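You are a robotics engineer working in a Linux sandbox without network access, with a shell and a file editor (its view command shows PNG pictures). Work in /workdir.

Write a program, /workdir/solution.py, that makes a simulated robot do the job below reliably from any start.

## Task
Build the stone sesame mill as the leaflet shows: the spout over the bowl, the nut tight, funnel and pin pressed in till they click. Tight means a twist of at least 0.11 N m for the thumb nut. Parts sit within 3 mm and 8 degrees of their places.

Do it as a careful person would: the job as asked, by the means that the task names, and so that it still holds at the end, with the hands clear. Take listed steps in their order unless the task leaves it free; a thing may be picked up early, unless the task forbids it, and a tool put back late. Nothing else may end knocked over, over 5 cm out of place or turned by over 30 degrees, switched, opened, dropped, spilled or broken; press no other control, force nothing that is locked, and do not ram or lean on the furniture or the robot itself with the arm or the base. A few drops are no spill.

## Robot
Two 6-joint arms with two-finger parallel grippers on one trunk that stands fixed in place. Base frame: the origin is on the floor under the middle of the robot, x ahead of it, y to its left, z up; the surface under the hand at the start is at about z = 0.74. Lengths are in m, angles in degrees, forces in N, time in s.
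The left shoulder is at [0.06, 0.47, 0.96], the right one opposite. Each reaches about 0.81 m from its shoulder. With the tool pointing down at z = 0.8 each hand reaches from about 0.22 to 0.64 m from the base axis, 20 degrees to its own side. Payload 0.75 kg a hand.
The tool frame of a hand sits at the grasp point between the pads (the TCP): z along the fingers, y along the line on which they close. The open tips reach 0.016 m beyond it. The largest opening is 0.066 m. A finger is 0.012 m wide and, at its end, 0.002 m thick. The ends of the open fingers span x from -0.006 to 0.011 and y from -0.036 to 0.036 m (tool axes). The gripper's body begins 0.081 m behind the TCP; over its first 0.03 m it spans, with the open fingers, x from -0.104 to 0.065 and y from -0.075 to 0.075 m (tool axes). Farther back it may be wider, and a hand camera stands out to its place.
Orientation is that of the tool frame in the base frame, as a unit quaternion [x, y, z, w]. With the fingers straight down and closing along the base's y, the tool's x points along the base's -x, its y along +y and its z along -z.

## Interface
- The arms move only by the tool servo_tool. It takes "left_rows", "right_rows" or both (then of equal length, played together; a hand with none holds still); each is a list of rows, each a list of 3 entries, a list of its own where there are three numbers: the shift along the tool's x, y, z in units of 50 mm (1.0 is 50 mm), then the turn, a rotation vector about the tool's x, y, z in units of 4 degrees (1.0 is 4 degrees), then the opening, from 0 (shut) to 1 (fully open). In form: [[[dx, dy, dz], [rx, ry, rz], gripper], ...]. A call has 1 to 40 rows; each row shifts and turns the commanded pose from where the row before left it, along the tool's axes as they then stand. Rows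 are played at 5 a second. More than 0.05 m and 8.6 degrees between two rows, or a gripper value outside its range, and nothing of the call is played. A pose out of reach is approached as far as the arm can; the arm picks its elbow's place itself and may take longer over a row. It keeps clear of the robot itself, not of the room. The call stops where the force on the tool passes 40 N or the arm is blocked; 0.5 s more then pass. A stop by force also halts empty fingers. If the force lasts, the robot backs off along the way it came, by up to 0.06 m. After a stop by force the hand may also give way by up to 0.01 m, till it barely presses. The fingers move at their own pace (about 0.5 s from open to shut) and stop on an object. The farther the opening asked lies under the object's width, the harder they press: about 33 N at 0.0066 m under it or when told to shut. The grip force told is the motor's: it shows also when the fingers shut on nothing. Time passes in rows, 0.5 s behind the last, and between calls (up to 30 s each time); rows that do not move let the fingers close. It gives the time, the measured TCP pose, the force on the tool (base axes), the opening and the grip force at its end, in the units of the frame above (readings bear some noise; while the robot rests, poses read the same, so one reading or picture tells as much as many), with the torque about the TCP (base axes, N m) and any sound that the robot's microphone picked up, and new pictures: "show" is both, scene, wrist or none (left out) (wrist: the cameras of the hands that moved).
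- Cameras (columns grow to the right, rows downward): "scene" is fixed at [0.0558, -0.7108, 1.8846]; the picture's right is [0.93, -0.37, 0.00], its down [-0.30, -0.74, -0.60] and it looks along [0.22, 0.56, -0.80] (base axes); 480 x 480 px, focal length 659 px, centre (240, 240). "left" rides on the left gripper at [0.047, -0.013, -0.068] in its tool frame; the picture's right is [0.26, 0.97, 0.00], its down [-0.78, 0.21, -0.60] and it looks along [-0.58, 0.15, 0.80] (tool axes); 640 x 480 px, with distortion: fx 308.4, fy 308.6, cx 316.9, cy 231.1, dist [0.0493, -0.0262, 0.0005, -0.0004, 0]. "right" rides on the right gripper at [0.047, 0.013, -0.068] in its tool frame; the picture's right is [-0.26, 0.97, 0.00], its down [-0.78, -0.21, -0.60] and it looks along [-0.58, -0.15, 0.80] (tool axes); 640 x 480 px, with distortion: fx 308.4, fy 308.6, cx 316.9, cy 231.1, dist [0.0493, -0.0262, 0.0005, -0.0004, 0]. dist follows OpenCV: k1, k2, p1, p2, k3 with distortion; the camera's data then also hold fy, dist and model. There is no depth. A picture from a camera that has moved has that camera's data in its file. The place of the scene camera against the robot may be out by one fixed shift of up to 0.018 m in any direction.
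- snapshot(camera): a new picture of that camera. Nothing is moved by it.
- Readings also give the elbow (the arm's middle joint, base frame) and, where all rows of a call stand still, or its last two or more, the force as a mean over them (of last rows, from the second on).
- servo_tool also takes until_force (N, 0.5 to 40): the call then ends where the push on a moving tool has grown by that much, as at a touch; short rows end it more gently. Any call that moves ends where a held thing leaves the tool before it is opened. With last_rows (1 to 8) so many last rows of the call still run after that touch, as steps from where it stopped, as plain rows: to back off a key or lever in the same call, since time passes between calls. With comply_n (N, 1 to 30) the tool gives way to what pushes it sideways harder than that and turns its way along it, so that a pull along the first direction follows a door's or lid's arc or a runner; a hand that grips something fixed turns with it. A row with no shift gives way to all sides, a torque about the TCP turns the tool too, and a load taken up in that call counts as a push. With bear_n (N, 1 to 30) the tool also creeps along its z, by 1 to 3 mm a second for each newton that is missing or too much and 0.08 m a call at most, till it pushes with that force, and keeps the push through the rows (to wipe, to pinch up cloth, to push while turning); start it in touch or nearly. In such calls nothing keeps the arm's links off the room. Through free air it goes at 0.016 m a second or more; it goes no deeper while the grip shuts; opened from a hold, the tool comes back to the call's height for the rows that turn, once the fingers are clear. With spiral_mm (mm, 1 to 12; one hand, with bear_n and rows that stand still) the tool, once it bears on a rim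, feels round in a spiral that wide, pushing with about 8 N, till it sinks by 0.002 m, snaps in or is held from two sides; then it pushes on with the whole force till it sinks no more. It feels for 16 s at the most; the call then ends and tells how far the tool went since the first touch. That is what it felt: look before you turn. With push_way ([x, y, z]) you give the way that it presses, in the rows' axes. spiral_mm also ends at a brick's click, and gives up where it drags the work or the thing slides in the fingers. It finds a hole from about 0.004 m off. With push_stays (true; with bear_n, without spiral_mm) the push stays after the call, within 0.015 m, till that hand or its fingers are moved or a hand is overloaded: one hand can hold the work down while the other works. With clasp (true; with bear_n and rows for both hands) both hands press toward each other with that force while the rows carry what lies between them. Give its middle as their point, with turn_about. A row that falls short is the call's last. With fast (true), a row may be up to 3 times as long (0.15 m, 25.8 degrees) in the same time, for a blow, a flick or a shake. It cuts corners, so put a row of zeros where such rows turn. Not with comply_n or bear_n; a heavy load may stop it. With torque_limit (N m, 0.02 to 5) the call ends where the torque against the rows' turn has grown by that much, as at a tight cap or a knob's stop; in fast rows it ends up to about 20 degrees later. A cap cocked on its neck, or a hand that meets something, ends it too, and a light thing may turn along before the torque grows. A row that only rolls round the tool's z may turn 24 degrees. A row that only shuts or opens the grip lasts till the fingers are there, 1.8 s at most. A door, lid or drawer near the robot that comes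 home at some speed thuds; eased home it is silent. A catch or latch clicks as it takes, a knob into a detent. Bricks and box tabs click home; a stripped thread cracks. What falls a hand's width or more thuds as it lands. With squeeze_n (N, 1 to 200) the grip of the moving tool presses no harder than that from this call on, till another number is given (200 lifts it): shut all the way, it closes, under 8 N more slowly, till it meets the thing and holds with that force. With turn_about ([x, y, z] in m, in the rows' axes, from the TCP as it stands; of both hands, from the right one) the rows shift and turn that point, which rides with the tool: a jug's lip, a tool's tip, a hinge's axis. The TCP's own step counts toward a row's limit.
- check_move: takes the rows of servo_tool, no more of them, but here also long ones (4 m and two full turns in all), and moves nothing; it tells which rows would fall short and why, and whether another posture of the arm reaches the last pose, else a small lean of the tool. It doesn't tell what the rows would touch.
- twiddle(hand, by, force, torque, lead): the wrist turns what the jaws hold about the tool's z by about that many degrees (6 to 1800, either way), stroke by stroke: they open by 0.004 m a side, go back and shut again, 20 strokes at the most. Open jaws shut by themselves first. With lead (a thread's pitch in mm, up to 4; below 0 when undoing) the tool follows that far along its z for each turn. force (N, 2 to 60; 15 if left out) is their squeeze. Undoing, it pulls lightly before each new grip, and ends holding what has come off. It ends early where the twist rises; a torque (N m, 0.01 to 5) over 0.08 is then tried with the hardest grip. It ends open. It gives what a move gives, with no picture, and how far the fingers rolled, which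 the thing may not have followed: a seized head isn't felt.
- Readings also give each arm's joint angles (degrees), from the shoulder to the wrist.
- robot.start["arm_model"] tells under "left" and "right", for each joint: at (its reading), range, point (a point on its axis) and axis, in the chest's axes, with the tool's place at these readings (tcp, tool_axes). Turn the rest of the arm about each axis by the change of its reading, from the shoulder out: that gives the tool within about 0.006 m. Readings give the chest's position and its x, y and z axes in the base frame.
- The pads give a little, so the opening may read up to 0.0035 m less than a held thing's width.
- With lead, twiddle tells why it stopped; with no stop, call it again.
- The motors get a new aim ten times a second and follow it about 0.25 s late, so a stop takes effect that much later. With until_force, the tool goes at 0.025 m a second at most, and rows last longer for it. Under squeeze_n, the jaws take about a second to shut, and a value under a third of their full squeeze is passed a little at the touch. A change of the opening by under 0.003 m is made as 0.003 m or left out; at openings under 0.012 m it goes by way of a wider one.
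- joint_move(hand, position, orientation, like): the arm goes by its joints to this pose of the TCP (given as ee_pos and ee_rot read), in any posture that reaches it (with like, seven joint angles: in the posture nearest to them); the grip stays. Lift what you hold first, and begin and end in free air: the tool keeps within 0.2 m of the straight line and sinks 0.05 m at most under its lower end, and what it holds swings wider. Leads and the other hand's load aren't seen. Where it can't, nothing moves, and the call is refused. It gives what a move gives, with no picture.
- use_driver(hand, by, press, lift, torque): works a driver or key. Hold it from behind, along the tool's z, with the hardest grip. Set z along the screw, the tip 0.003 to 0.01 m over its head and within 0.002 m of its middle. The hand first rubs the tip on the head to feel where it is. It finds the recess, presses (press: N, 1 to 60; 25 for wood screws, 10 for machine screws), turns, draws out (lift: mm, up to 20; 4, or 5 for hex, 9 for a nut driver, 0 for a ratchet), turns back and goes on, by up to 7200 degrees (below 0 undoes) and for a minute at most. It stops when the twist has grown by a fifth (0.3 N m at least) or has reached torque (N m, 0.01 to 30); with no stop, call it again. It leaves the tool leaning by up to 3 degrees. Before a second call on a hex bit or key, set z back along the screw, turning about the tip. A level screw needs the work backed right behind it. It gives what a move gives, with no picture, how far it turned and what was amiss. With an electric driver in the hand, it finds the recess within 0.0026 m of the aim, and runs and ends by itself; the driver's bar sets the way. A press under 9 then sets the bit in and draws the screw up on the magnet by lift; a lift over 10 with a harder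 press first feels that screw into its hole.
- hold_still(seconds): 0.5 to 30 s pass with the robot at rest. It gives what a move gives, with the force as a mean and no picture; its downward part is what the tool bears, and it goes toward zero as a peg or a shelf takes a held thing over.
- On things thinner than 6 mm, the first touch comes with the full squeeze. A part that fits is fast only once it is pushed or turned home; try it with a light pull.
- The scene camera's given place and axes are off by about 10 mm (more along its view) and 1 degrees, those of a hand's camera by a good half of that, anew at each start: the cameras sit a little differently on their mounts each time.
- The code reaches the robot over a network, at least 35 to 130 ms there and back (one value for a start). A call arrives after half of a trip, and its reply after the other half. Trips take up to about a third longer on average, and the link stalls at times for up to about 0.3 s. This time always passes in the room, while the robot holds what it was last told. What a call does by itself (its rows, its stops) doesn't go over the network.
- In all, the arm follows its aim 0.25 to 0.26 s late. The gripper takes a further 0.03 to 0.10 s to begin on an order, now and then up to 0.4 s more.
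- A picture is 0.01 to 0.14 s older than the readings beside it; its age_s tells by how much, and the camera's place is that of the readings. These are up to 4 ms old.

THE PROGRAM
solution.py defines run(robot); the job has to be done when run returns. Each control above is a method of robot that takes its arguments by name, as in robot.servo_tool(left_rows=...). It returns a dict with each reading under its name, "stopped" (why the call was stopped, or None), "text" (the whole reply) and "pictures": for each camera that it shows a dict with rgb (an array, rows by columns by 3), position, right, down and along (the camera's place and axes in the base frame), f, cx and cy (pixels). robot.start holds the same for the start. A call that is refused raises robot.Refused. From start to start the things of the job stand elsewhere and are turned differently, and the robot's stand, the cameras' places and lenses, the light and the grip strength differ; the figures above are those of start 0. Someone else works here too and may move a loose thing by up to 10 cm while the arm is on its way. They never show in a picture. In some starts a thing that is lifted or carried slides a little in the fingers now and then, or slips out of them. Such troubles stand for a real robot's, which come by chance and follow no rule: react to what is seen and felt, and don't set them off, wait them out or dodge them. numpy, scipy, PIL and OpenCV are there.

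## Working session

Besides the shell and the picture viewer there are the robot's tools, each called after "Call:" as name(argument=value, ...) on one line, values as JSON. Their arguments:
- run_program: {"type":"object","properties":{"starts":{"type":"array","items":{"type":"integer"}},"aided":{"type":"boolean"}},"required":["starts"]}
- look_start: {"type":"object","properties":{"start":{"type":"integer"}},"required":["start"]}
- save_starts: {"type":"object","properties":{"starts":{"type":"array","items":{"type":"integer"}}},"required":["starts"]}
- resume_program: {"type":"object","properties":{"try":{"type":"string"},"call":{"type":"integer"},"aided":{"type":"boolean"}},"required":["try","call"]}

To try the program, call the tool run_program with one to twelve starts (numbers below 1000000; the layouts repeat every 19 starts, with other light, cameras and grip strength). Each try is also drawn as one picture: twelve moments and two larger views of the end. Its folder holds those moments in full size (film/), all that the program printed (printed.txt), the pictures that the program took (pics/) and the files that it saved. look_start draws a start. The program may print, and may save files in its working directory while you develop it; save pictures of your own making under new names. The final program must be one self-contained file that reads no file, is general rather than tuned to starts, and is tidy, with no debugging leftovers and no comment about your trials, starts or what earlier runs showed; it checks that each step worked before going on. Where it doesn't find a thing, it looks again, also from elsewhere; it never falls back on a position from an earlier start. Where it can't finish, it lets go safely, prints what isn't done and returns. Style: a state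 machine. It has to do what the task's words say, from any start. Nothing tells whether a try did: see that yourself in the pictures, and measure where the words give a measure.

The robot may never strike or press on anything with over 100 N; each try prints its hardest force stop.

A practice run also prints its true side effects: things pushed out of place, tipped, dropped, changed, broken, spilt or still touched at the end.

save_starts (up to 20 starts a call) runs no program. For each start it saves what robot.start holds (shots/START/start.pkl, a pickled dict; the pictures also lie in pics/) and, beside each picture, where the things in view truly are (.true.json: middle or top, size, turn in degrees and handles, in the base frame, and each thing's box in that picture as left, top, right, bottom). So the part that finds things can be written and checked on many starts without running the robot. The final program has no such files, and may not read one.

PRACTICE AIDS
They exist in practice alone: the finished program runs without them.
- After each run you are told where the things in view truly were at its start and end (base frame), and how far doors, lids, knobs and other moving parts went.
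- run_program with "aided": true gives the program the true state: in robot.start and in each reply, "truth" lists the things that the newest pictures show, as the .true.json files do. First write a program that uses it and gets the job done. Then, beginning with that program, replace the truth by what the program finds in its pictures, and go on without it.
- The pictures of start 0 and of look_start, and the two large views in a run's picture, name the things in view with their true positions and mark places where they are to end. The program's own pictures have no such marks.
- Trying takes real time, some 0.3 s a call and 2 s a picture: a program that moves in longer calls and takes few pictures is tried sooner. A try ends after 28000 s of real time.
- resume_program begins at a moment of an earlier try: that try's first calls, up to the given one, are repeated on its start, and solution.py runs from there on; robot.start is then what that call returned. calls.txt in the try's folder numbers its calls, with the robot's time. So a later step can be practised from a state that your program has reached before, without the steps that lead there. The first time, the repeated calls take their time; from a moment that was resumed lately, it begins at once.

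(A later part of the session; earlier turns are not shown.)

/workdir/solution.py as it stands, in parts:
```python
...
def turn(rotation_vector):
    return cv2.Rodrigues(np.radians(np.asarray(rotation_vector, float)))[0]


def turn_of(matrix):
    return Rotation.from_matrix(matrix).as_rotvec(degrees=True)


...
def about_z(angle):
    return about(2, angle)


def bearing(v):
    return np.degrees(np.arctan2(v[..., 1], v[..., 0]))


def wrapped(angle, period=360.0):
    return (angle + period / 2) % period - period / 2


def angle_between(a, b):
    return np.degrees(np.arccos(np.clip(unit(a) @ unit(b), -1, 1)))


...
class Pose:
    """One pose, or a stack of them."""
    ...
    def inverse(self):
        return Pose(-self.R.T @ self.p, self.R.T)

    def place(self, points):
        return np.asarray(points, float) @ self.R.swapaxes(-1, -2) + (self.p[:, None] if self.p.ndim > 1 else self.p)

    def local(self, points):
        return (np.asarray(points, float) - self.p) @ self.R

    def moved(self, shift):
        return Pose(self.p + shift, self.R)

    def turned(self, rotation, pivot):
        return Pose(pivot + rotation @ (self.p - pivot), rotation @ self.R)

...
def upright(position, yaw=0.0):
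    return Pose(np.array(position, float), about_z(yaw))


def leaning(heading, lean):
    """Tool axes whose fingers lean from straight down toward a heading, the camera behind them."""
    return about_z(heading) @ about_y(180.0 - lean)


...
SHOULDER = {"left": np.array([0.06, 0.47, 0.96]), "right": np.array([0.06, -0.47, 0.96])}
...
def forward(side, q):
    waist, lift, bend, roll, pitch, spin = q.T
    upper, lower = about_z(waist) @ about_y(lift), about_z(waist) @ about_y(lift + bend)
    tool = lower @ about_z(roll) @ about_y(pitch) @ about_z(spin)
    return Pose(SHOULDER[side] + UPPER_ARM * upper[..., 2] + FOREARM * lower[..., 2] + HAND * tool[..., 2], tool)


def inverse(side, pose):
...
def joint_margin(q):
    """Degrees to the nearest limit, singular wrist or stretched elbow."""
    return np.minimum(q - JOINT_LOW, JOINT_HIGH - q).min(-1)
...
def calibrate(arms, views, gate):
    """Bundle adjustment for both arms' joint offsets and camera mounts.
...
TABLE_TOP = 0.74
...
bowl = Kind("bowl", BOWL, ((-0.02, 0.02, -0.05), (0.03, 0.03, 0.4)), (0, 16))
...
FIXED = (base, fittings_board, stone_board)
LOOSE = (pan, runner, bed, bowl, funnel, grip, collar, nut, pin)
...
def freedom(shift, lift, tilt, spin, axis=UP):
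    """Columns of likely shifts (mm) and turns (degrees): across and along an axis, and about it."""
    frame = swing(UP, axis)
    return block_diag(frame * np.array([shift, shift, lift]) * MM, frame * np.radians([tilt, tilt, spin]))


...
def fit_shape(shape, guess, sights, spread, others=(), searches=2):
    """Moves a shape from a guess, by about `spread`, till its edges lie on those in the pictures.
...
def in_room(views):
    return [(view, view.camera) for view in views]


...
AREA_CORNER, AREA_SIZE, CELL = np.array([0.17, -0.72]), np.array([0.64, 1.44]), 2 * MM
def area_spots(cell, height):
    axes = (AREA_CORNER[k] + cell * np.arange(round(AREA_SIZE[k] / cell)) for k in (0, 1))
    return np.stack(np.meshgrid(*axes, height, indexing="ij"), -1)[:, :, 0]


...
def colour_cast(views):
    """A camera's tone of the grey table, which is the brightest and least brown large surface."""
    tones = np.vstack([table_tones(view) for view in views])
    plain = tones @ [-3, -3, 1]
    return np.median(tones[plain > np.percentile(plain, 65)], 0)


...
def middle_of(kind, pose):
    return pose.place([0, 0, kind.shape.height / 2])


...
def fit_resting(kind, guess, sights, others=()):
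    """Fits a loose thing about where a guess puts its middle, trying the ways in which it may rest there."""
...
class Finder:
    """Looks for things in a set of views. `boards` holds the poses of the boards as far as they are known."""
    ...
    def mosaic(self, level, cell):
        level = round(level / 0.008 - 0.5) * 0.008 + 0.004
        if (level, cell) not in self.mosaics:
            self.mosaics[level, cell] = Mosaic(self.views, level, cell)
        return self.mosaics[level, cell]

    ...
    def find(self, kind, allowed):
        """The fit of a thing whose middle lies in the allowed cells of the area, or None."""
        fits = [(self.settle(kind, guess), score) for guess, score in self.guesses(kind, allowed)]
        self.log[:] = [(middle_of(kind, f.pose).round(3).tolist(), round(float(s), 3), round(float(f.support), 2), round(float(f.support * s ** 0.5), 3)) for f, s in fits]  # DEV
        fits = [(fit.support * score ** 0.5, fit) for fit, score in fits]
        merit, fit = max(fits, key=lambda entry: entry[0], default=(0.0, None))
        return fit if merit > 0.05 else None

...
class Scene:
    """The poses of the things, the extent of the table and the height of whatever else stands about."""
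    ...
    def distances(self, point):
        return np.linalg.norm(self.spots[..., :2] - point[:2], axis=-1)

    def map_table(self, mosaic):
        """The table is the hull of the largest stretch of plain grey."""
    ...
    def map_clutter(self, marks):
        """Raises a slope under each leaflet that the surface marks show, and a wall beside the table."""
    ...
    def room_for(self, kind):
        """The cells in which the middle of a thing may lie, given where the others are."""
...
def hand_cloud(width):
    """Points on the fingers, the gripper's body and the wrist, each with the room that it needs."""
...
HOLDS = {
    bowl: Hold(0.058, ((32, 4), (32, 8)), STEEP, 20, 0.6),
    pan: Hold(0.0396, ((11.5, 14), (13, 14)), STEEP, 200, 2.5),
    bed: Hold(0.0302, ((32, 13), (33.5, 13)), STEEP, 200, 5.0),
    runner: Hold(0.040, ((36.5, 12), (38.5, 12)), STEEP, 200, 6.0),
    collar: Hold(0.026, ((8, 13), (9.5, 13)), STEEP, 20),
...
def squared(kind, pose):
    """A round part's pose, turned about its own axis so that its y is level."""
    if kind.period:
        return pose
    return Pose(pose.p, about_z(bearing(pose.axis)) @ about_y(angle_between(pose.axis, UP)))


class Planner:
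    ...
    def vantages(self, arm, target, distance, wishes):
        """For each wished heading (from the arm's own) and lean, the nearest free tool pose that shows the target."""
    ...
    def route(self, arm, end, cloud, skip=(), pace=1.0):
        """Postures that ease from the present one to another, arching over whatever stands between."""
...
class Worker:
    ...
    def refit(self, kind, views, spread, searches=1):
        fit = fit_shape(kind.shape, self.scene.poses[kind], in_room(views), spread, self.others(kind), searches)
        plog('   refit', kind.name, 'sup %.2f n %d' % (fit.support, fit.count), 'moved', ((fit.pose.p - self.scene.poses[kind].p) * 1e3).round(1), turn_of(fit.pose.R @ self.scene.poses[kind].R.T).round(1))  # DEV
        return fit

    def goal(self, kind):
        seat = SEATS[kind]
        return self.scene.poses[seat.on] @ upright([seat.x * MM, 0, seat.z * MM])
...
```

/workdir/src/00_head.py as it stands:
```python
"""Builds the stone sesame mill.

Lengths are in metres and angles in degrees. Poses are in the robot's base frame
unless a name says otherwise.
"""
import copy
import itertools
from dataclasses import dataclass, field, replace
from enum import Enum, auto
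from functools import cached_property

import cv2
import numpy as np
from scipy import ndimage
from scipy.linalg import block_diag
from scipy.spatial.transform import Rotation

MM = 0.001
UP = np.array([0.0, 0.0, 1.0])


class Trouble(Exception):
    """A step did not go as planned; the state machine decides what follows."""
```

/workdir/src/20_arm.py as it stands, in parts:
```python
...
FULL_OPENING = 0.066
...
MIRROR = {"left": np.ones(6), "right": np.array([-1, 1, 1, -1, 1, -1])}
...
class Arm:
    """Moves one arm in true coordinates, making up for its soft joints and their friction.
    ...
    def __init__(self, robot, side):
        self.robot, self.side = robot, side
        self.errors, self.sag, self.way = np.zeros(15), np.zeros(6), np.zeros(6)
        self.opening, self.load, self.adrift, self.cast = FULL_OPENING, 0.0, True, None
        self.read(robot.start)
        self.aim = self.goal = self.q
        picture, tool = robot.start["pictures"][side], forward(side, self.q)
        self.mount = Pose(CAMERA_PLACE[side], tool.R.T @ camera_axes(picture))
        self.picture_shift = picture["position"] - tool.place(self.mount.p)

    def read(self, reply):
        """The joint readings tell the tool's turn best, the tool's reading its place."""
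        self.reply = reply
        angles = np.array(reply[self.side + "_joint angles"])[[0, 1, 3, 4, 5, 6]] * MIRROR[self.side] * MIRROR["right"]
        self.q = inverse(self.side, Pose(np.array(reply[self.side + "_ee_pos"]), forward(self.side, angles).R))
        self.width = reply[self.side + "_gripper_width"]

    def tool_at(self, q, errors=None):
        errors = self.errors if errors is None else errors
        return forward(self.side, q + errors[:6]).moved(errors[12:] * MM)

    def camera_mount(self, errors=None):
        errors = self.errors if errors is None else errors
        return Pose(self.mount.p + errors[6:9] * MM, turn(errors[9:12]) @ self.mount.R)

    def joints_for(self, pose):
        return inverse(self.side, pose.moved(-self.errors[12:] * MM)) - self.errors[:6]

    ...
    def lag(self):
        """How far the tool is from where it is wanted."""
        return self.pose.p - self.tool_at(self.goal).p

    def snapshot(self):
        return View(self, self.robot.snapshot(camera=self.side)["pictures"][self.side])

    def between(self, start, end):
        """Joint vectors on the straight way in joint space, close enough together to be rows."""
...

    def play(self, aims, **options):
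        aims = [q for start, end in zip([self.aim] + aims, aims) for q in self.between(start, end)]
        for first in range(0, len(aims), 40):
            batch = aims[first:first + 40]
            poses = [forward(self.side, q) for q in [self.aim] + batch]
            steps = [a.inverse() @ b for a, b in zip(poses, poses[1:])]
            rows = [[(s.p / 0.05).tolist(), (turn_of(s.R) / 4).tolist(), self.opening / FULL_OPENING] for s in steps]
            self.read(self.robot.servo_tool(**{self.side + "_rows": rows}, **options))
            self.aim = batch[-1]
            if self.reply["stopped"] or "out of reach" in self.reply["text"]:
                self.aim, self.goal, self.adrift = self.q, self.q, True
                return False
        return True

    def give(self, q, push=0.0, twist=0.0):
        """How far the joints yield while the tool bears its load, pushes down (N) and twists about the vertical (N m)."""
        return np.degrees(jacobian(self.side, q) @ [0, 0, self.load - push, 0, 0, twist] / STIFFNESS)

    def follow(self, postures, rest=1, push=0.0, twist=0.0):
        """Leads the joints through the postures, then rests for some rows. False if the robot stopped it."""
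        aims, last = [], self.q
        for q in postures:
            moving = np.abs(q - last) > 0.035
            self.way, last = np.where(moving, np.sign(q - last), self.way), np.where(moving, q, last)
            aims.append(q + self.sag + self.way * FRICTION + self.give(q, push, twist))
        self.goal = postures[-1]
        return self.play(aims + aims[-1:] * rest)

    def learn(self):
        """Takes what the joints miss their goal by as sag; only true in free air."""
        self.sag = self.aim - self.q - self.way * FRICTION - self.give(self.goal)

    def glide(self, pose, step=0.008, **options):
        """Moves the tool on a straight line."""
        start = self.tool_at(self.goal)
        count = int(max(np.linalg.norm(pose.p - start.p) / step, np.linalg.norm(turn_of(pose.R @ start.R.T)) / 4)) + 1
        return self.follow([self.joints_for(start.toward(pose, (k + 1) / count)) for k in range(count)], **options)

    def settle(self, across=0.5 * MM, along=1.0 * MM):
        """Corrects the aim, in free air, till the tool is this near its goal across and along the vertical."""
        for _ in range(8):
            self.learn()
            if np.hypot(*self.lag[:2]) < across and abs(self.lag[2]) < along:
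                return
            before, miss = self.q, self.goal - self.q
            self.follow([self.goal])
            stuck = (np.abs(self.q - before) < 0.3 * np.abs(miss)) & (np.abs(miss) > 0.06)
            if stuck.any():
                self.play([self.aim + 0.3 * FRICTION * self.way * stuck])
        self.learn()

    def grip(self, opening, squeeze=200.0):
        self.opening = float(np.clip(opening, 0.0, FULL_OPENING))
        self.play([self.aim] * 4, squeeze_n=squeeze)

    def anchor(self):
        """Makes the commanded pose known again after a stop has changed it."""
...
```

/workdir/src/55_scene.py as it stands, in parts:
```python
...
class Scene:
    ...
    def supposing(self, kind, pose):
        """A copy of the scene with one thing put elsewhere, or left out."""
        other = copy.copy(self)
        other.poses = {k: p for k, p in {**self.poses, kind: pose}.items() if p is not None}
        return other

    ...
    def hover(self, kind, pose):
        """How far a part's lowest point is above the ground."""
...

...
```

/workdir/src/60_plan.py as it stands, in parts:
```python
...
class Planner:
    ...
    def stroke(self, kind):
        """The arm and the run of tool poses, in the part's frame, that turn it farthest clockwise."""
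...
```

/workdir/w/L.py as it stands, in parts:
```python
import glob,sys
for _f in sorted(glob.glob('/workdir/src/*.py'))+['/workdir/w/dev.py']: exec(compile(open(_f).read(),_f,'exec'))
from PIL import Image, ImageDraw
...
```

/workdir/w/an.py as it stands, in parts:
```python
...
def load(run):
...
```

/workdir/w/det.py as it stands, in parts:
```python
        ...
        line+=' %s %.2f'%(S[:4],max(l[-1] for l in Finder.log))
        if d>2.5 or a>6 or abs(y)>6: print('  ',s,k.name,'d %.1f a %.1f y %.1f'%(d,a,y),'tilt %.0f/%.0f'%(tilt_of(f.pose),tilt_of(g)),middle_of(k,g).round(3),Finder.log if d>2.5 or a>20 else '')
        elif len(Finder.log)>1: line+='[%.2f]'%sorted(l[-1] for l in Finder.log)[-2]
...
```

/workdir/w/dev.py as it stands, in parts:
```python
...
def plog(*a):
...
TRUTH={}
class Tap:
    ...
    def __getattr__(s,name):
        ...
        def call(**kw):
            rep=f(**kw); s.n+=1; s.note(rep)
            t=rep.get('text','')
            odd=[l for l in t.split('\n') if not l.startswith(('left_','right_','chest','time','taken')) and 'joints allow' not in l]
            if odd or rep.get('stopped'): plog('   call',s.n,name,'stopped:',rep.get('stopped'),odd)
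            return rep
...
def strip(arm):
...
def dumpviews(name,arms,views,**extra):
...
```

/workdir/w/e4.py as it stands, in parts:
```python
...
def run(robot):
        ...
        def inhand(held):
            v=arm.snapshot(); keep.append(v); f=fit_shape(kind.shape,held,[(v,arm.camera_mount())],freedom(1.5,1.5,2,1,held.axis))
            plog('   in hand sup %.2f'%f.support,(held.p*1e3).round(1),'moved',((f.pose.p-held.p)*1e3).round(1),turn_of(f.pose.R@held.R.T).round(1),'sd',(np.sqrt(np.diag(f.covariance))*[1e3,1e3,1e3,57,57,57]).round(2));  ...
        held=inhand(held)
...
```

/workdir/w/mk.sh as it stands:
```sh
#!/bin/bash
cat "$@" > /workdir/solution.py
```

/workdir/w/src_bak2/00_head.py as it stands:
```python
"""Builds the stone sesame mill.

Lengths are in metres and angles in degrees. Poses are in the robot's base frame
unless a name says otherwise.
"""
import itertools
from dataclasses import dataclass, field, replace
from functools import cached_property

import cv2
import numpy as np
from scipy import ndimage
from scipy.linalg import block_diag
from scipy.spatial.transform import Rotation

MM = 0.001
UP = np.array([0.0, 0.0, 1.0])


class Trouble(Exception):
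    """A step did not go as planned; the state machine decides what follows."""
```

```bash
cd /workdir && python - <<'EOF'
p='src/20_arm.py'; s=open(p).read()
old=s[s.index("    def play(self, aims, **options):"):s.index("    def give(self")]
s=s.replace(old,'''    def play(self, aims, **options):
        """Sends joint aims as rows. A stop leaves the commanded pose about where the arm is."""
        aims = [q for start, end in zip([self.aim] + aims, aims) for q in self.between(start, end)]
        for first in range(0, len(aims), 40):
            batch = aims[first:first + 40]
            poses = [forward(self.side, q) for q in [self.aim] + batch]
            steps = [a.inverse() @ b for a, b in zip(poses, poses[1:])]
            rows = [[(s.p / 0.05).tolist(), (turn_of(s.R) / 4).tolist(), self.opening / FULL_OPENING] for s in steps]
            self.read(self.robot.servo_tool(**{self.side + "_rows": rows}, **options))
            self.aim = batch[-1]
            if self.reply["stopped"] or "out of reach" in self.reply["text"]:
                self.aim, self.goal, self.adrift = self.q, self.q, True
                self.learn()
                raise Stopped(f"the {self.side} arm was stopped: {self.reply['stopped'] or 'out of reach'}")

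''')
s=s.replace('''    def follow(self, postures, rest=1, push=0.0, twist=0.0):
        """Leads the joints through the postures, then rests for some rows. False if the robot stopped it."""''','''    def follow(self, postures, rest=1, push=0.0, twist=0.0, **options):
        """Leads the joints through the postures, then rests for some rows."""''')
s=s.replace("        return self.play(aims + aims[-1:] * rest)","        self.play(aims + aims[-1:] * rest, **options)")
s=s.replace("        return self.follow([self.joints_for(start.toward","        self.follow([self.joints_for(start.toward")
old=s[s.index("    def settle(self"):s.index("    def grip(self")]
s=s.replace(old,'''    def come_down(self, pose, tolerance):
        """Lowers the tool to a pose in free air. Joints at rest stick, so the aim is corrected on the way."""
        for attempt in range(4):
            if attempt:
                self.glide(pose.moved(0.022 * UP), rest=0)
            for height in (0.015, 0.007, 0.0):
                self.glide(pose.moved(height * UP), step=0.003)
                self.learn()
                st(self, 'down %.0f' % (height * 1e3))  # DEV
            if np.hypot(*self.lag[:2]) < tolerance * (1 + attempt / 4) and abs(self.lag[2]) < 1.5 * tolerance + 0.5 * MM:
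                return

''')
s=s.replace('''        self.width = reply[self.side + "_gripper_width"]
''','''        self.width = reply[self.side + "_gripper_width"]
        self.clicks += "click" in reply["text"]
''')
s=s.replace("self.opening, self.load, self.adrift, self.cast = FULL_OPENING, 0.0, True, None","self.opening, self.load, self.clicks, self.adrift, self.cast = FULL_OPENING, 0.0, 0, True, None")
open(p,'w').write(s)
p='src/00_head.py'; s=open(p).read()
s=s.replace('''what follows."""
''','''what follows."""


class Stopped(Trouble):
    """The robot ended a move early."""
''')
open(p,'w').write(s)
EOF
cat > src/70_work.py <<'EOF'
# ---------------------------------------------------------------- moving about and looking

# Survey poses of the left hand: x, y, heading, lean and sideways tilt. The right hand's are their mirror images.
SURVEY = [(0.34, 0.19, -15, -20, 5), (0.37, 0.12, 65, -15, 20), (0.49, 0.07, 45, -25, 20), (0.51, 0.25, -80, -15, 0),
          (0.47, 0.52, -90, -20, -15), (0.32, 0.5, -85, -25, -10), (0.4, 0.55, -20, -25, 15), (0.36, 0.45, -10, -25, -20),
          (0.31, 0.44, 20, -15, 25)]
SURVEY_POSTURES = [inverse("left", Pose(np.array([x, y, 1.0]), leaning(heading, lean) @ turn([tilt, 0, 0])))
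                   for x, y, heading, lean, tilt in SURVEY]
# An idle hand waits here, out of the way and facing the middle of the table.
PARKED = inverse("left", Pose(np.array([0.27, 0.4, 1.04]), leaning(-58, 28)))
LEAST_SUPPORT = 0.25


class Worker:
    """Moves the arms through free air and keeps the scene up to date from their cameras."""

    def __init__(self, robot):
        self.arms = [Arm(robot, side) for side in ("left", "right")]
        self.scene = Scene()
        self.planner = Planner(self.arms, self.scene)

    def partner(self, arm):
        return self.arms[1 - self.arms.index(arm)]

    def go(self, arm, posture, kind=None, held=None):
        """Moves an arm to a posture, with a part of this kind in its fingers if one is given."""
        cloud = hand_cloud(max(arm.opening, arm.width))
        if kind:
            cloud = np.vstack([cloud, np.pad(held.place(kind.shape.points), ((0, 0), (0, 1)))])
        if arm.adrift:
            arm.anchor()
        arm.follow(self.planner.route(arm, posture, cloud, self.scene.supposing(kind, None), 0.6 if kind else 1.0), rest=2)
        arm.learn()

    def park(self, arm):
        if np.abs(arm.goal - PARKED * MIRROR[arm.side]).max() > 1:
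            self.go(arm, PARKED * MIRROR[arm.side])

    def travel(self, arm, posture, kind=None, held=None):
        self.park(self.partner(arm))
        self.go(arm, posture, kind, held)

    def look(self, arm, target, distance, wishes):
        views, arm.opening = [], FULL_OPENING
        for tool in self.planner.vantages(arm, target, distance, wishes):
            self.travel(arm, arm.joints_for(tool))
            views.append(arm.snapshot())
        return views

    def nearest(self, point):
        return min(self.arms, key=lambda arm: np.linalg.norm(SHOULDER[arm.side] - point))

    def overview(self):
        views = []
        for arm, postures in zip(self.arms, (SURVEY_POSTURES, SURVEY_POSTURES[::-1])):
            arm.opening = FULL_OPENING
            for posture in postures:
                self.travel(arm, posture * MIRROR[arm.side])
                views.append(arm.snapshot())
        return views

    def round_the_mill(self):
        spindle = self.scene.poses[base].place([0, 0, 0.11])
        return [view for arm in self.arms[::-1] for view in self.look(arm, spindle, 0.19, [(-35, 15), (0, 32), (35, 15)])]

    def others(self, kind, pose):
        """The things that may hide part of one at this pose."""
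        return [(other.shape, place) for other, place in self.scene.poses.items()
                if other is not kind and other.shape.radius and np.linalg.norm((place.p - pose.p)[:2]) < 0.15]

    def refit(self, kind, views, spread, searches=1):
        pose = self.scene.poses[kind]
        fit = fit_shape(kind.shape, pose, in_room(views), spread, self.others(kind, pose), searches)
        plog('   refit', kind.name, 'sup %.2f n %d' % (fit.support, fit.count), 'moved', ((fit.pose.p - pose.p) * 1e3).round(1), turn_of(fit.pose.R @ pose.R.T).round(1))  # DEV
        KEEP.append((kind, fit.pose, views))  # DEV
        return fit

    def inspect(self, kind, guess, arm=None):
        """Takes a close look at a loose thing; its pose, or None if it isn't there."""
        middle = middle_of(kind, guess)
        views = self.look(arm or self.nearest(middle), middle, 0.11 + 1.2 * kind.shape.radius, [(-35, 5), (35, 5)])
        if not views:
            return None
        fit = fit_resting(kind, guess, in_room(views), self.others(kind, guess))
        plog('   inspect', kind.name, 'sup %.2f' % fit.support, 'moved', ((middle_of(kind, fit.pose) - middle) * 1e3).round(1), 'tilt %.0f' % angle_between(fit.pose.axis, UP), 'hover %.1f' % (1e3 * self.scene.hover(kind, fit.pose)), middle_of(kind, fit.pose).round(4))  # DEV
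        KEEP.append((kind, fit.pose, views))  # DEV
        return squared(kind, fit.pose) if fit.support > LEAST_SUPPORT + 0.1 else None

    def seek(self, kind, views, allowed):
        """Looks closely at the likeliest places of a loose thing in the views, till it is found."""
        finder, allowed = Finder(views, self.scene.boards), allowed & self.scene.room_for(kind)
        for _ in range(3):
            fit = finder.find(kind, allowed)
            plog('   seek', kind.name, finder.log)  # DEV
            if fit is None:
                return None
            pose = self.inspect(kind, fit.pose)
            if pose is not None:
                return pose
            allowed = allowed & (self.scene.distances(middle_of(kind, fit.pose)) > 0.025)
        return None

    def search(self, kind, near=None):
        """Finds a loose thing that isn't where it was: first round about, then on the whole table."""
        pose = None
        if near is not None:
            spot = np.r_[near[:2], TABLE_TOP]
            views = self.look(self.nearest(spot), spot, 0.26, [(-50, 0), (0, -15), (50, 0), (0, 20)])
            pose = self.seek(kind, views, self.scene.distances(spot) < 0.16) if views else None
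        return pose or self.seek(kind, self.overview(), self.scene.table)


EOF
cat > src/80_build.py <<'EOF'
# ---------------------------------------------------------------- the job

@dataclass(frozen=True)
class Seat:
    """Where a part belongs: on which thing, how far along that one's x and z, how far above it first meets it,
    and how far off it may be to go on (mm)."""
    on: Kind
    x: float
    z: float
    entry: float
    play: float


# In the leaflet's order. The base's x, and the runner's once it is on, point toward the bowl.
SEATS = {bowl: Seat(base, 110, 22, 4, 1.5), pan: Seat(base, 0, 66, 106, 1.8), bed: Seat(base, 0, 80, 92, 1.8),
         runner: Seat(base, 0, 104, 68, 1.6), collar: Seat(base, 0, 146, 26, 1.4), nut: Seat(base, 0, 158, 14, 0.7),
         funnel: Seat(runner, -36, 16.3, 12, 0.7), pin: Seat(runner, 36, 16.1, 12, 0.7), grip: Seat(pin, 0, 16, 40, 0.9)}


class State(Enum):
    SURVEY = auto()
    CHOOSE = auto()
    LOCATE = auto()
    PLAN = auto()
    PICK = auto()
    CARRY = auto()
    LOWER = auto()
    PRESS = auto()
    RELEASE = auto()
    TIGHTEN = auto()
    VERIFY = auto()
    RECOVER = auto()
    FINISH = auto()


class Builder(Worker):
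    """The state machine. Each state is the method of its name and returns the next state."""

    def __init__(self, robot):
        super().__init__(robot)
        self.robot, self.built, self.troubles = robot, [], 0
        self.kind = self.move = None

    def run(self, state=State.SURVEY):
        while state is not None:
            plog(state.name, self.kind.name if self.kind else '', 'n', self.robot.n, 't %.0f' % (time.time() - T0))  # DEV
            checkpoint(self, state)  # DEV
            try:
                state = getattr(self, state.name.lower())()
            except (Trouble, self.robot.Refused) as trouble:
                plog('TROUBLE', trouble)  # DEV
                self.troubles += 1
                state = None if state is State.FINISH else State.RECOVER

    # ---- helpers

    def seat(self, kind):
        seat = SEATS[kind]
        return self.scene.poses[seat.on] @ upright([seat.x * MM, 0, seat.z * MM])

    def holding(self):
        return self.move is not None and self.move.held is not None and abs(self.move.arm.width - HOLDS[self.kind].width) < 5 * MM

    def place_mill(self, pose):
        """Moves the base in the scene, and with it all that is built on it."""
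        change = pose @ self.scene.poses[base].inverse()
        for kind in [base] + self.built:
            self.scene.poses[kind] = change @ self.scene.poses[kind]

    def check_hold(self):
        """Measures how the part lies in the fingers; returns the picture."""
        arm, held = self.move.arm, self.move.held
        if not self.holding():
            raise Trouble(f"the {self.kind.name} has left the fingers")
        view = arm.snapshot()
        spread = np.c_[np.diag(np.r_[np.array([1.5, 1.0, 1.5]) * MM, np.radians([0.8, 2.5, 0.8])]), np.r_[0, 0, 0, 0.02 * held.axis]]
        fit = fit_shape(self.kind.shape, held, [(view, arm.camera_mount())], spread)
        plog('   in hand sup %.2f' % fit.support, (held.p * 1e3).round(1), 'moved', ((fit.pose.p - held.p) * 1e3).round(1), turn_of(fit.pose.R @ held.R.T).round(1), 'w %.1f' % (arm.width * 1e3))  # DEV
        KEEP.append((self.kind, view.tool @ fit.pose, [view]))  # DEV
        self.move.held = fit.pose
        return view

    def height(self):
        """How far the held part is above its goal."""
        return ((self.move.arm.pose @ self.move.held).p - self.move.goal.p)[2]

    def above(self, height):
        """The tool pose that holds the part so far above its goal."""
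        return self.move.goal.moved(height * UP) @ self.move.held.inverse()

    def wiggle(self, height):
        """Rocks the part about its axis and round a small circle while leading it down to a height."""
        phases = np.linspace(0, 4 * np.pi, 25)
        sways = [upright([1.5 * MM * np.sin(phase / 2) * np.cos(1.5 * phase), 1.5 * MM * np.sin(phase / 2) * np.sin(1.5 * phase), height],
                         4 * np.sin(phase)) for phase in phases]
        self.move.arm.follow([self.move.arm.joints_for(self.move.goal @ sway @ self.move.held.inverse()) for sway in sways])

    # ---- states

    def survey(self):
        """Calibrates the arms from pictures of the table and finds the things on it."""
        scene, views = self.scene, self.overview()
        calibrate(self.arms, views, 10)
        miss, marks = calibrate(self.arms, views, 0.7)
        for arm in self.arms:
            arm.cast = colour_cast([view for view in views if view.arm is arm])
        finder = Finder(views, {})
        scene.map_table(finder.mosaic(TABLE_TOP, CELL))
        for kind in FIXED + LOOSE:
            finder.boards = scene.boards
            fit = finder.find(kind, scene.room_for(kind))
            plog('   find', kind.name, finder.log)  # DEV
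            if fit is not None:
                scene.poses[kind] = squared(kind, fit.pose)
            if kind is base:
                if fit is None or miss > 0.6:
                    raise Trouble("the base isn't found")
                scene.map_clutter(marks)
        close = self.round_the_mill()
        calibrate(self.arms, views + close, 0.7)
        scene.poses[base] = self.refit(base, close, freedom(2, 2, 0.3, 1), 2).pose
        dumpviews('survey.pkl', self.arms, views + close, points=marks)  # DEV
        return State.CHOOSE

    def choose(self):
        self.kind, self.move = next((kind for kind in SEATS if kind not in self.built), None), None
        return State.LOCATE if self.kind else State.FINISH

    def locate(self):
        """Finds out just how the part lies, wherever it has got to."""
        kind, last = self.kind, self.scene.poses.get(self.kind)
        pose = last and self.inspect(kind, last)
        if pose is None:
            self.scene.poses.pop(kind, None)
            pose = self.search(kind, last and middle_of(kind, last))
        if pose is None:
            raise Trouble(f"the {kind.name} isn't found")
        self.scene.poses[kind] = pose
        return State.PLAN

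    def plan(self):
        self.move = self.planner.move(self.kind, self.seat(self.kind))
        if self.move is None:
            raise Trouble(f"no grasp takes the {self.kind.name} to its place")
        plog('   move %.1f' % self.move.worth, self.move.arm.side, self.move.to_seat, 'lean %.0f' % angle_between(self.move.grasp.axis, -UP), (self.move.grasp.p * 1e3).round(1))  # DEV
        return State.PICK

    def pick(self):
        kind, move, hold = self.kind, self.move, HOLDS[self.kind]
        arm, pose = move.arm, self.scene.poses[kind]
        rise, arm.opening = self.planner.rise(kind, pose), hold.opening
        self.travel(arm, arm.joints_for((pose @ move.grasp).moved((rise + 0.012) * UP)))
        arm.glide((pose @ move.grasp).moved(0.032 * UP))
        arm.learn()
        fit = self.refit(kind, [arm.snapshot()], freedom(1.5, 0.7, 0.5, 1))
        if fit.support < LEAST_SUPPORT or np.linalg.norm(fit.pose.p - pose.p) > 4 * MM:
            return State.LOCATE
        tool = fit.pose @ move.grasp
        arm.come_down(tool, 1.0 * MM)
        view = arm.snapshot()
        pose = self.refit(kind, [view], freedom(1, 0.7, 0.3, 0.5)).pose
        arm.grip(0.0, hold.squeeze)
        st(arm, 'shut')  # DEV
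        move.held, arm.load = (view.tool.inverse() @ pose), hold.weight
        move.held = move.held.moved([0, -move.held.place(move.grasp.p * UP)[1], 0])
        if not self.holding():
            raise Trouble(f"the fingers missed the {kind.name}")
        arm.glide(tool.moved(rise * UP), rest=2)
        arm.learn()
        st(arm, 'lifted')  # DEV
        self.check_hold()
        return State.CARRY

    def carry(self):
        """Brings the part over its goal."""
        kind, arm = self.kind, self.move.arm
        rise = self.planner.rise(kind, self.move.goal) + 0.008
        self.travel(arm, arm.joints_for(self.above(rise)), kind, self.move.held)
        st(arm, 'over')  # DEV
        self.check_hold()
        if self.move.to_seat:
            self.refit(base, [self.partner(arm).snapshot()], freedom(3, 1, 0.2, 2))
        return State.LOWER

    def lower(self):
        """Leads the part onto its seat, or down to the ground, and on till it goes no farther."""
        kind, arm = self.kind, self.move.arm
        entry, play = (SEATS[kind].entry * MM, SEATS[kind].play * MM) if self.move.to_seat else (2 * MM, 3 * MM)
        arm.come_down(self.above(entry + 4 * MM), play)
        if self.move.to_seat:  # DEV
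            view = self.check_hold()  # DEV
            self.refit(SEATS[kind].on, [view], freedom(1, .5, .1, .3))  # DEV
            sideviews(self)  # DEV
        arm.glide(self.above(max(entry - 6 * MM, -4 * MM)), step=0.002)
        st(arm, 'in h %.1f' % (self.height() * 1e3))  # DEV
        if self.move.to_seat and kind is nut:
            return State.TIGHTEN
        if self.height() > max(entry - 2.5 * MM, 2 * MM):
            raise Trouble(f"the {kind.name} doesn't go on")
        if self.move.to_seat and HOLDS[kind].pressed:
            return State.PRESS
        stuck = 0
        while self.height() > 1 * MM and stuck < 3:
            before = self.height()
            if stuck:
                self.wiggle(max(before - 0.016, -0.008))
            else:
                arm.glide(self.above(max(before - 0.022, -0.005)), step=0.004)
            stuck = stuck + 1 if before - self.height() < 2 * MM else 0
            st(arm, 'h %.1f stuck %d' % (self.height() * 1e3, stuck))  # DEV
        return State.RELEASE

    def press(self):
        arm, clicks = self.move.arm, self.move.arm.clicks
        for push in (2, 4, 7, 10, 14, 18, 22, 26, 30):
            arm.glide(self.above(self.height() - 1 * MM), push=push)
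            st(arm, 'push %d h %.1f' % (push, self.height() * 1e3))  # DEV
            if arm.clicks > clicks:
                break
        return State.RELEASE

    def release(self):
        kind, move, arm = self.kind, self.move, self.move.arm
        arm.load = 0.0
        arm.glide(self.above(self.height()))
        st(arm, 'eased')  # DEV
        clear, self.scene.poses[kind], move.held = self.above(self.planner.rise(kind, move.goal)), move.goal, None
        arm.grip(HOLDS[kind].opening)
        st(arm, 'open')  # DEV
        arm.glide(clear, rest=0)
        return State.VERIFY if move.to_seat else State.LOCATE

    def tighten(self):
        return dev_tighten(self)

    def verify(self):
        kind, seat = self.kind, self.seat(self.kind)
        self.scene.poses[kind] = seat @ upright([0, 0, 0], 0)
        views = self.look(self.move.arm, middle_of(kind, seat), 0.11 + 1.2 * kind.shape.radius, [(-30, 25), (30, 25)])
        fit = self.refit(kind, views, freedom(1.5, 3, 1.5, 3), 2)
        self.refit(base, views, freedom(1, 1, .2, .5))  # DEV
        if kind in (nut, funnel, pin, grip): self.refit(runner, views, freedom(1, 1, .5, 6), 2)  # DEV
        truth_rel(self, [kind, runner] if kind in (nut, funnel, pin, grip) else [kind])  # DEV
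        if fit.support < LEAST_SUPPORT or np.linalg.norm(fit.pose.p - seat.p) > 4 * MM:
            raise Trouble(f"the {kind.name} isn't in its place")
        if kind is runner:
            self.scene.poses[kind] = seat @ upright([0, 0, 0], bearing(seat.R.T @ fit.pose.R[:, 0]))
        self.built.append(kind)
        return State.CHOOSE

    def recover(self):
        return None

    def finish(self):
        for arm in self.arms:
            self.park(arm)
EOF
python - <<'EOF'
p='/workdir/w/dev.py'; s=open(p).read()
s=s.replace("and 'joints allow' not in l]","and 'joints allow' not in l and 'stops so far' not in l]")
s+='''
T0=time.time(); KEEP=[]; HERE='/workdir/w/'
TN={bowl:'sesame bowl',pan:'catch pan',bed:'furrowed millstone',runner:'runner stone',collar:'brass collar',nut:'thumb nut',funnel:'copper funnel',pin:'handle pin',grip:'wooden grip'}
KINDS={k.name:k for k in FIXED+LOOSE}
def st(arm,tag): plog('     ',tag,'lag',(arm.lag*1e3).round(1),'dq',(arm.q-arm.goal).round(2),'F',arm.reply[arm.side+'_force'],'M',arm.reply[arm.side+'_moment'],'w %.1f'%(arm.width*1e3),'n',arm.robot.n)
def truth_rel(W,kinds):
    if 'truth' not in W.robot.start: return
    W.robot.snapshot(camera='scene')
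    if 'mill base' not in TRUTH: plog('   no base in truth'); return
    b=TRUTH['mill base']; B=upright(np.array(b['centre'])-about_z(b['yaw'])[:,0]*.035-[0,0,.086],b['yaw'])
    plog('   TRUTH base',b['centre'],b['yaw'],b['tilt'],*['| %s %s yaw %.0f tilt %d'%(n,(B.local(t['centre'])*1e3).round(0),wrapped(t['yaw']-b['yaw']),t['tilt']) for n,t in TRUTH.items() if n in [TN[k] for k in kinds]])
class Pk(pickle.Pickler):
    def persistent_id(s,o):
        if isinstance(o,Kind): return ('kind',o.name)
        if isinstance(o,Tap): return ('robot',)
        if isinstance(o,type) and o.__name__ in ('Pose','Arm','Scene','Planner','Move','Builder','View','Fit'): return ('class',o.__name__)
class Un(pickle.Unpickler):
    robot=None
    def persistent_load(s,i): return KINDS[i[1]] if i[0]=='kind' else s.robot if i[0]=='robot' else globals()[i[1]]
def light(W):
    for a in W.arms: a.reply={k:v for k,v in a.reply.items() if k!='pictures'}
def checkpoint(W,state):
    if state.name in ('LOCATE','TIGHTEN','LOWER','PRESS','FINISH','RECOVER'):
        light(W); os.makedirs('ck',exist_ok=True)
        import gzip
        with gzip.open('ck/%d_%s_%s.pkl'%(W.robot.n,state.name,W.kind.name.split()[0] if W.kind else ''),'wb',1) as f:
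            spots=W.scene.spots; W.scene.spots=None; Pk(f).dump((W,state.name,W.robot.n)); W.scene.spots=spots
def restore(path,robot=None):
    import gzip
    u=Un(gzip.open(path,'rb')); u.robot=robot; W,name,n=u.load(); W.scene.spots=area_spots(CELL,TABLE_TOP)
    if robot: robot.n=n
    return W,State[name]
def dumpkeep(W):
    views=list({id(v):v for _,_,vs in KEEP for v in vs}.values())
    dumpviews('v.pkl',W.arms,views,keep=[(k.name,(p.p,p.R),[[id(x) for x in views].index(id(v)) for v in vs]) for k,p,vs in KEEP])
def sideviews(W):
    kind,arm=W.kind,W.move.arm
    if kind not in (nut,funnel,pin,grip): return
    ob=W.partner(arm); sg=1 if ob.side=='right' else -1; vs=[]; part=arm.pose@W.move.held; W.scene.poses[kind]=part
    for tl in W.planner.vantages(ob,part.p,.2,[(10*sg,45),(-35*sg,45)]):
        W.go(ob,ob.joints_for(tl)); vs.append(ob.snapshot())
    W.park(ob); plog('   expected off',((part.p-W.move.goal.p)*1e3).round(1))
    W.refit(kind,vs,freedom(1.5,1.5,1,1),1); W.refit(SEATS[kind].on,vs,freedom(1,1,.2,.5),1)
def devrun(robot):
    robot=Tap(robot); path=open(HERE+'resume.txt').read().strip()
    W,state=restore(path,robot) if path else (Builder(robot),State.SURVEY)
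    try: W.run(state)
    finally: dumpkeep(W)
'''
open(p,'w').write(s)
EOF
: > w/resume.txt
cat > w/e6.py <<'EOF'
def dev_tighten(W):
    arm=W.move.arm
    for push in (2,4):
        arm.glide(W.above(W.height()-1*MM),push=push); st(arm,'push %d h %.1f'%(push,W.height()*1e3))
    W.scene.poses[nut]=W.move.goal.moved(UP*W.height())
    sideviews(W); truth_rel(W,[nut])
    # first turn with the grasp as it is
    turns=np.arange(0,-91,-5.); tool=W.above(W.height()); ax=W.move.goal.p
    qs=[arm.joints_for(tool.turned(about_z(a),ax)) for a in turns]; qs=qs[:int(np.argmin([joint_margin(q)>3 and q[2]>30 for q in qs]+[False]))]
    arm.follow(qs,push=3); st(arm,'first turn %d h %.1f'%(5*len(qs)-5,W.height()*1e3)); truth_rel(W,[nut])
    h=W.height(); arm.glide(arm.tool_at(arm.goal)); arm.grip(.045); arm.glide(arm.tool_at(arm.goal).moved(UP*.04)); truth_rel(W,[nut])
    W.scene.poses[nut]=W.move.goal.moved(UP*h)
    vs=W.look(arm,middle_of(nut,W.scene.poses[nut]),.13,[(-30,35),(30,35)]); W.refit(nut,vs,freedom(1,2,2,1),2)
    arm,run=W.planner.stroke(nut); plog('   stroke',arm.side,len(run.p))
    arm.opening=.043; pose=W.scene.poses[nut]; W.travel(arm,arm.joints_for((pose@run[0]).moved(UP*.04))); arm.come_down(pose@run[0],1*MM)
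    for k in range(12):
        f=W.refit(nut,[arm.snapshot()],freedom(.3,1.5,.3,1)); pose=W.scene.poses[nut]=W.move.goal.moved(UP*(f.pose.p-W.move.goal.p)[2]); qs=list(arm.joints_for(pose@run))
        plog('   stroke',k,'h %.2f'%((pose.p-W.move.goal.p)[2]*1e3),TRUTH.get('thumb nut'))
        arm.grip(0,8); st(arm,'shut %.1f'%arm.reply[arm.side+'_finger_force'])
        try: arm.follow(qs,push=2,torque_limit=.15); st(arm,'turned')
        except Stopped as e: plog('   ',e); st(arm,'stopped'); arm.grip(.043); arm.glide(arm.pose.moved(UP*.04)); truth_rel(W,[nut,runner]); return State.VERIFY
        arm.grip(.043); arm.follow(qs[::-1]); arm.learn(); st(arm,'back')
    arm.glide(arm.pose.moved(UP*.04)); truth_rel(W,[nut,runner]); W.built.append(nut)
    return State.CHOOSE
run=devrun
EOF
w/mk.sh src/*.py w/dev.py w/e6.py && python -c "
import solution"
```

```text
(no output)
```

Call:
run_program(starts=[9,3,8], aided=true)

```text
start 9: the program ran to its end; ended at 378 s after 194 calls; force stops 1, the hardest at 40 N; side effects: none; picture: runs/018_start9/film.png
truly, at the start (base frame, m): mill base middle [0.453, 0.017, 0.826], turned -83.0 degrees; sesame bowl middle [0.292, -0.456, 0.757], turned -136.0 degrees; catch pan middle [0.347, 0.329, 0.756], turned -93.0 degrees; furrowed millstone middle [0.542, 0.427, 0.766], turned 142.0 degrees; runner stone middle [0.472, 0.249, 0.769], turned -93.0 degrees; brass collar middle [0.35, -0.351, 0.754], turned 80.0 degrees; wooden grip middle [0.399, -0.327, 0.771], turned 13.0 degrees; thumb nut middle [0.296, -0.355, 0.756], turned 123.0 degrees; copper funnel middle [0.517, -0.158, 0.76], turned -93.0 degrees; handle pin middle [0.389, -0.247, 0.756], turned 90.0 degrees; millstone board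 middle [0.399, 0.315, 0.744], turned -93.0 degrees; mill fittings board middle [0.405, -0.265, 0.751], turned -90.0 degrees
truly, at the end (base frame, m): mill base middle [0.453, 0.017, 0.826], turned -83.0 degrees; sesame bowl middle [0.46, -0.058, 0.779], turned 107.0 degrees; catch pan middle [0.45, 0.039, 0.814], turned -84.0 degrees; furrowed millstone middle [0.542, 0.427, 0.766], turned 142.0 degrees; runner stone middle [0.472, 0.249, 0.769], turned -93.0 degrees; brass collar middle [0.35, -0.351, 0.754], turned 80.0 degrees; wooden grip middle [0.399, -0.327, 0.771], turned 13.0 degrees; thumb nut middle [0.296, -0.355, 0.756], turned 123.0 degrees; copper funnel middle [0.517, -0.158, 0.76], turned -93.0 degrees; handle pin middle [0.394, -0.247, 0.756], turned 13.0 degrees; sesame mill leaflet middle [0.744, -0.04, 0.873], turned -88.0 degrees; mill fittings board middle [0.405, -0.265, 0.751], turned -90.0 degrees; millstone board middle [0.399, 0.315, 0.744], turned -93.0 degrees

start 3: the program ran to its end; ended at 827 s after 382 calls; force stops 0; side effects: mill funnel is still touched; picture: runs/018_start3/film.png
truly, at the start (base frame, m): mill base middle [0.42, 0.008, 0.826], turned -89.0 degrees; sesame bowl middle [0.26, 0.041, 0.757], turned -34.0 degrees; catch pan middle [0.325, 0.344, 0.756], turned -91.0 degrees; furrowed millstone middle [0.533, 0.381, 0.764], turned -166.0 degrees; runner stone middle [0.491, 0.231, 0.769], turned 93.0 degrees; brass collar middle [0.484, -0.178, 0.754], turned 14.0 degrees; wooden grip middle [0.454, -0.367, 0.771], turned 6.0 degrees; thumb nut middle [0.272, -0.042, 0.748], turned 12.0 degrees; copper funnel middle [0.27, -0.095, 0.752], turned 47.0 degrees; handle pin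 middle [0.379, -0.287, 0.756], turned -44.0 degrees; mill fittings board middle [0.405, -0.265, 0.751], turned -90.0 degrees; millstone board middle [0.376, 0.332, 0.744], turned -91.0 degrees; sesame mill leaflet middle [0.693, 0.034, 0.873], turned -96.0 degrees
truly, at the end (base frame, m): mill base middle [0.42, 0.008, 0.826], turned -89.0 degrees; sesame bowl middle [0.421, -0.066, 0.779], turned 109.0 degrees; catch pan middle [0.421, 0.029, 0.814], turned -89.0 degrees; furrowed millstone middle [0.42, 0.043, 0.838], turned -177.0 degrees; runner stone middle [0.42, 0.043, 0.865], turned 94.0 degrees; brass collar middle [0.42, 0.043, 0.892], turned 79.0 degrees; wooden grip middle [0.454, -0.367, 0.771], turned 6.0 degrees; thumb nut middle [0.42, 0.043, 0.909], turned -34.0 degrees; copper funnel middle [0.419, 0.077, 0.894], turned -2.0 degrees; handle pin middle [0.376, -0.29, 0.756], turned -121.0 degrees; sesame mill leaflet middle [0.693, 0.034, 0.873], turned -96.0 degrees; millstone board middle [0.376, 0.332, 0.744], turned -91.0 degrees; mill fittings board middle [0.405, -0.265, 0.751], turned -90.0 degrees

start 8: the program ran to its end; ended at 853 s after 407 calls; force stops 0; side effects: mill funnel is still touched; picture: runs/018_start8/film.png
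truly, at the start (base frame, m): mill base middle [0.462, -0.03, 0.826], turned 167.0 degrees; sesame bowl middle [0.346, -0.261, 0.765], turned -137.0 degrees; catch pan middle [0.376, 0.28, 0.756], turned -82.0 degrees; runner stone middle [0.513, 0.226, 0.769], turned -82.0 degrees; brass collar middle [0.53, -0.257, 0.754], turned 71.0 degrees; wooden grip middle [0.507, -0.384, 0.771], turned 80.0 degrees; thumb nut middle [0.38, -0.353, 0.756], turned -74.0 degrees; copper funnel middle [0.344, -0.424, 0.76], turned -30.0 degrees; handle pin middle [0.46, -0.366, 0.756], turned 11.0 degrees; millstone board middle [0.429, 0.277, 0.744], turned -82.0 degrees; mill fittings board middle [0.456, -0.319, 0.751], turned -83.0 degrees
truly, at the end (base frame, m): mill base middle [0.462, -0.03, 0.826], turned 167.0 degrees; sesame bowl middle [0.388, -0.013, 0.779], turned -175.0 degrees; catch pan middle [0.482, -0.034, 0.814], turned 168.0 degrees; furrowed millstone middle [0.496, -0.037, 0.838], turned 167.0 degrees; runner stone middle [0.496, -0.037, 0.865], turned 167.0 degrees; brass collar middle [0.496, -0.038, 0.892], turned -167.0 degrees; wooden grip middle [0.507, -0.384, 0.771], turned 80.0 degrees; thumb nut middle [0.496, -0.038, 0.91], turned -178.0 degrees; copper funnel middle [0.531, -0.047, 0.895], turned 92.0 degrees; handle pin middle [0.46, -0.366, 0.756], turned 11.0 degrees; sesame mill leaflet middle [0.752, 0.018, 0.873], turned -88.0 degrees; millstone board middle [0.429, 0.277, 0.744], turned -82.0 degrees; mill fittings board middle [0.456, -0.319, 0.751], turned -83.0 degrees
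```

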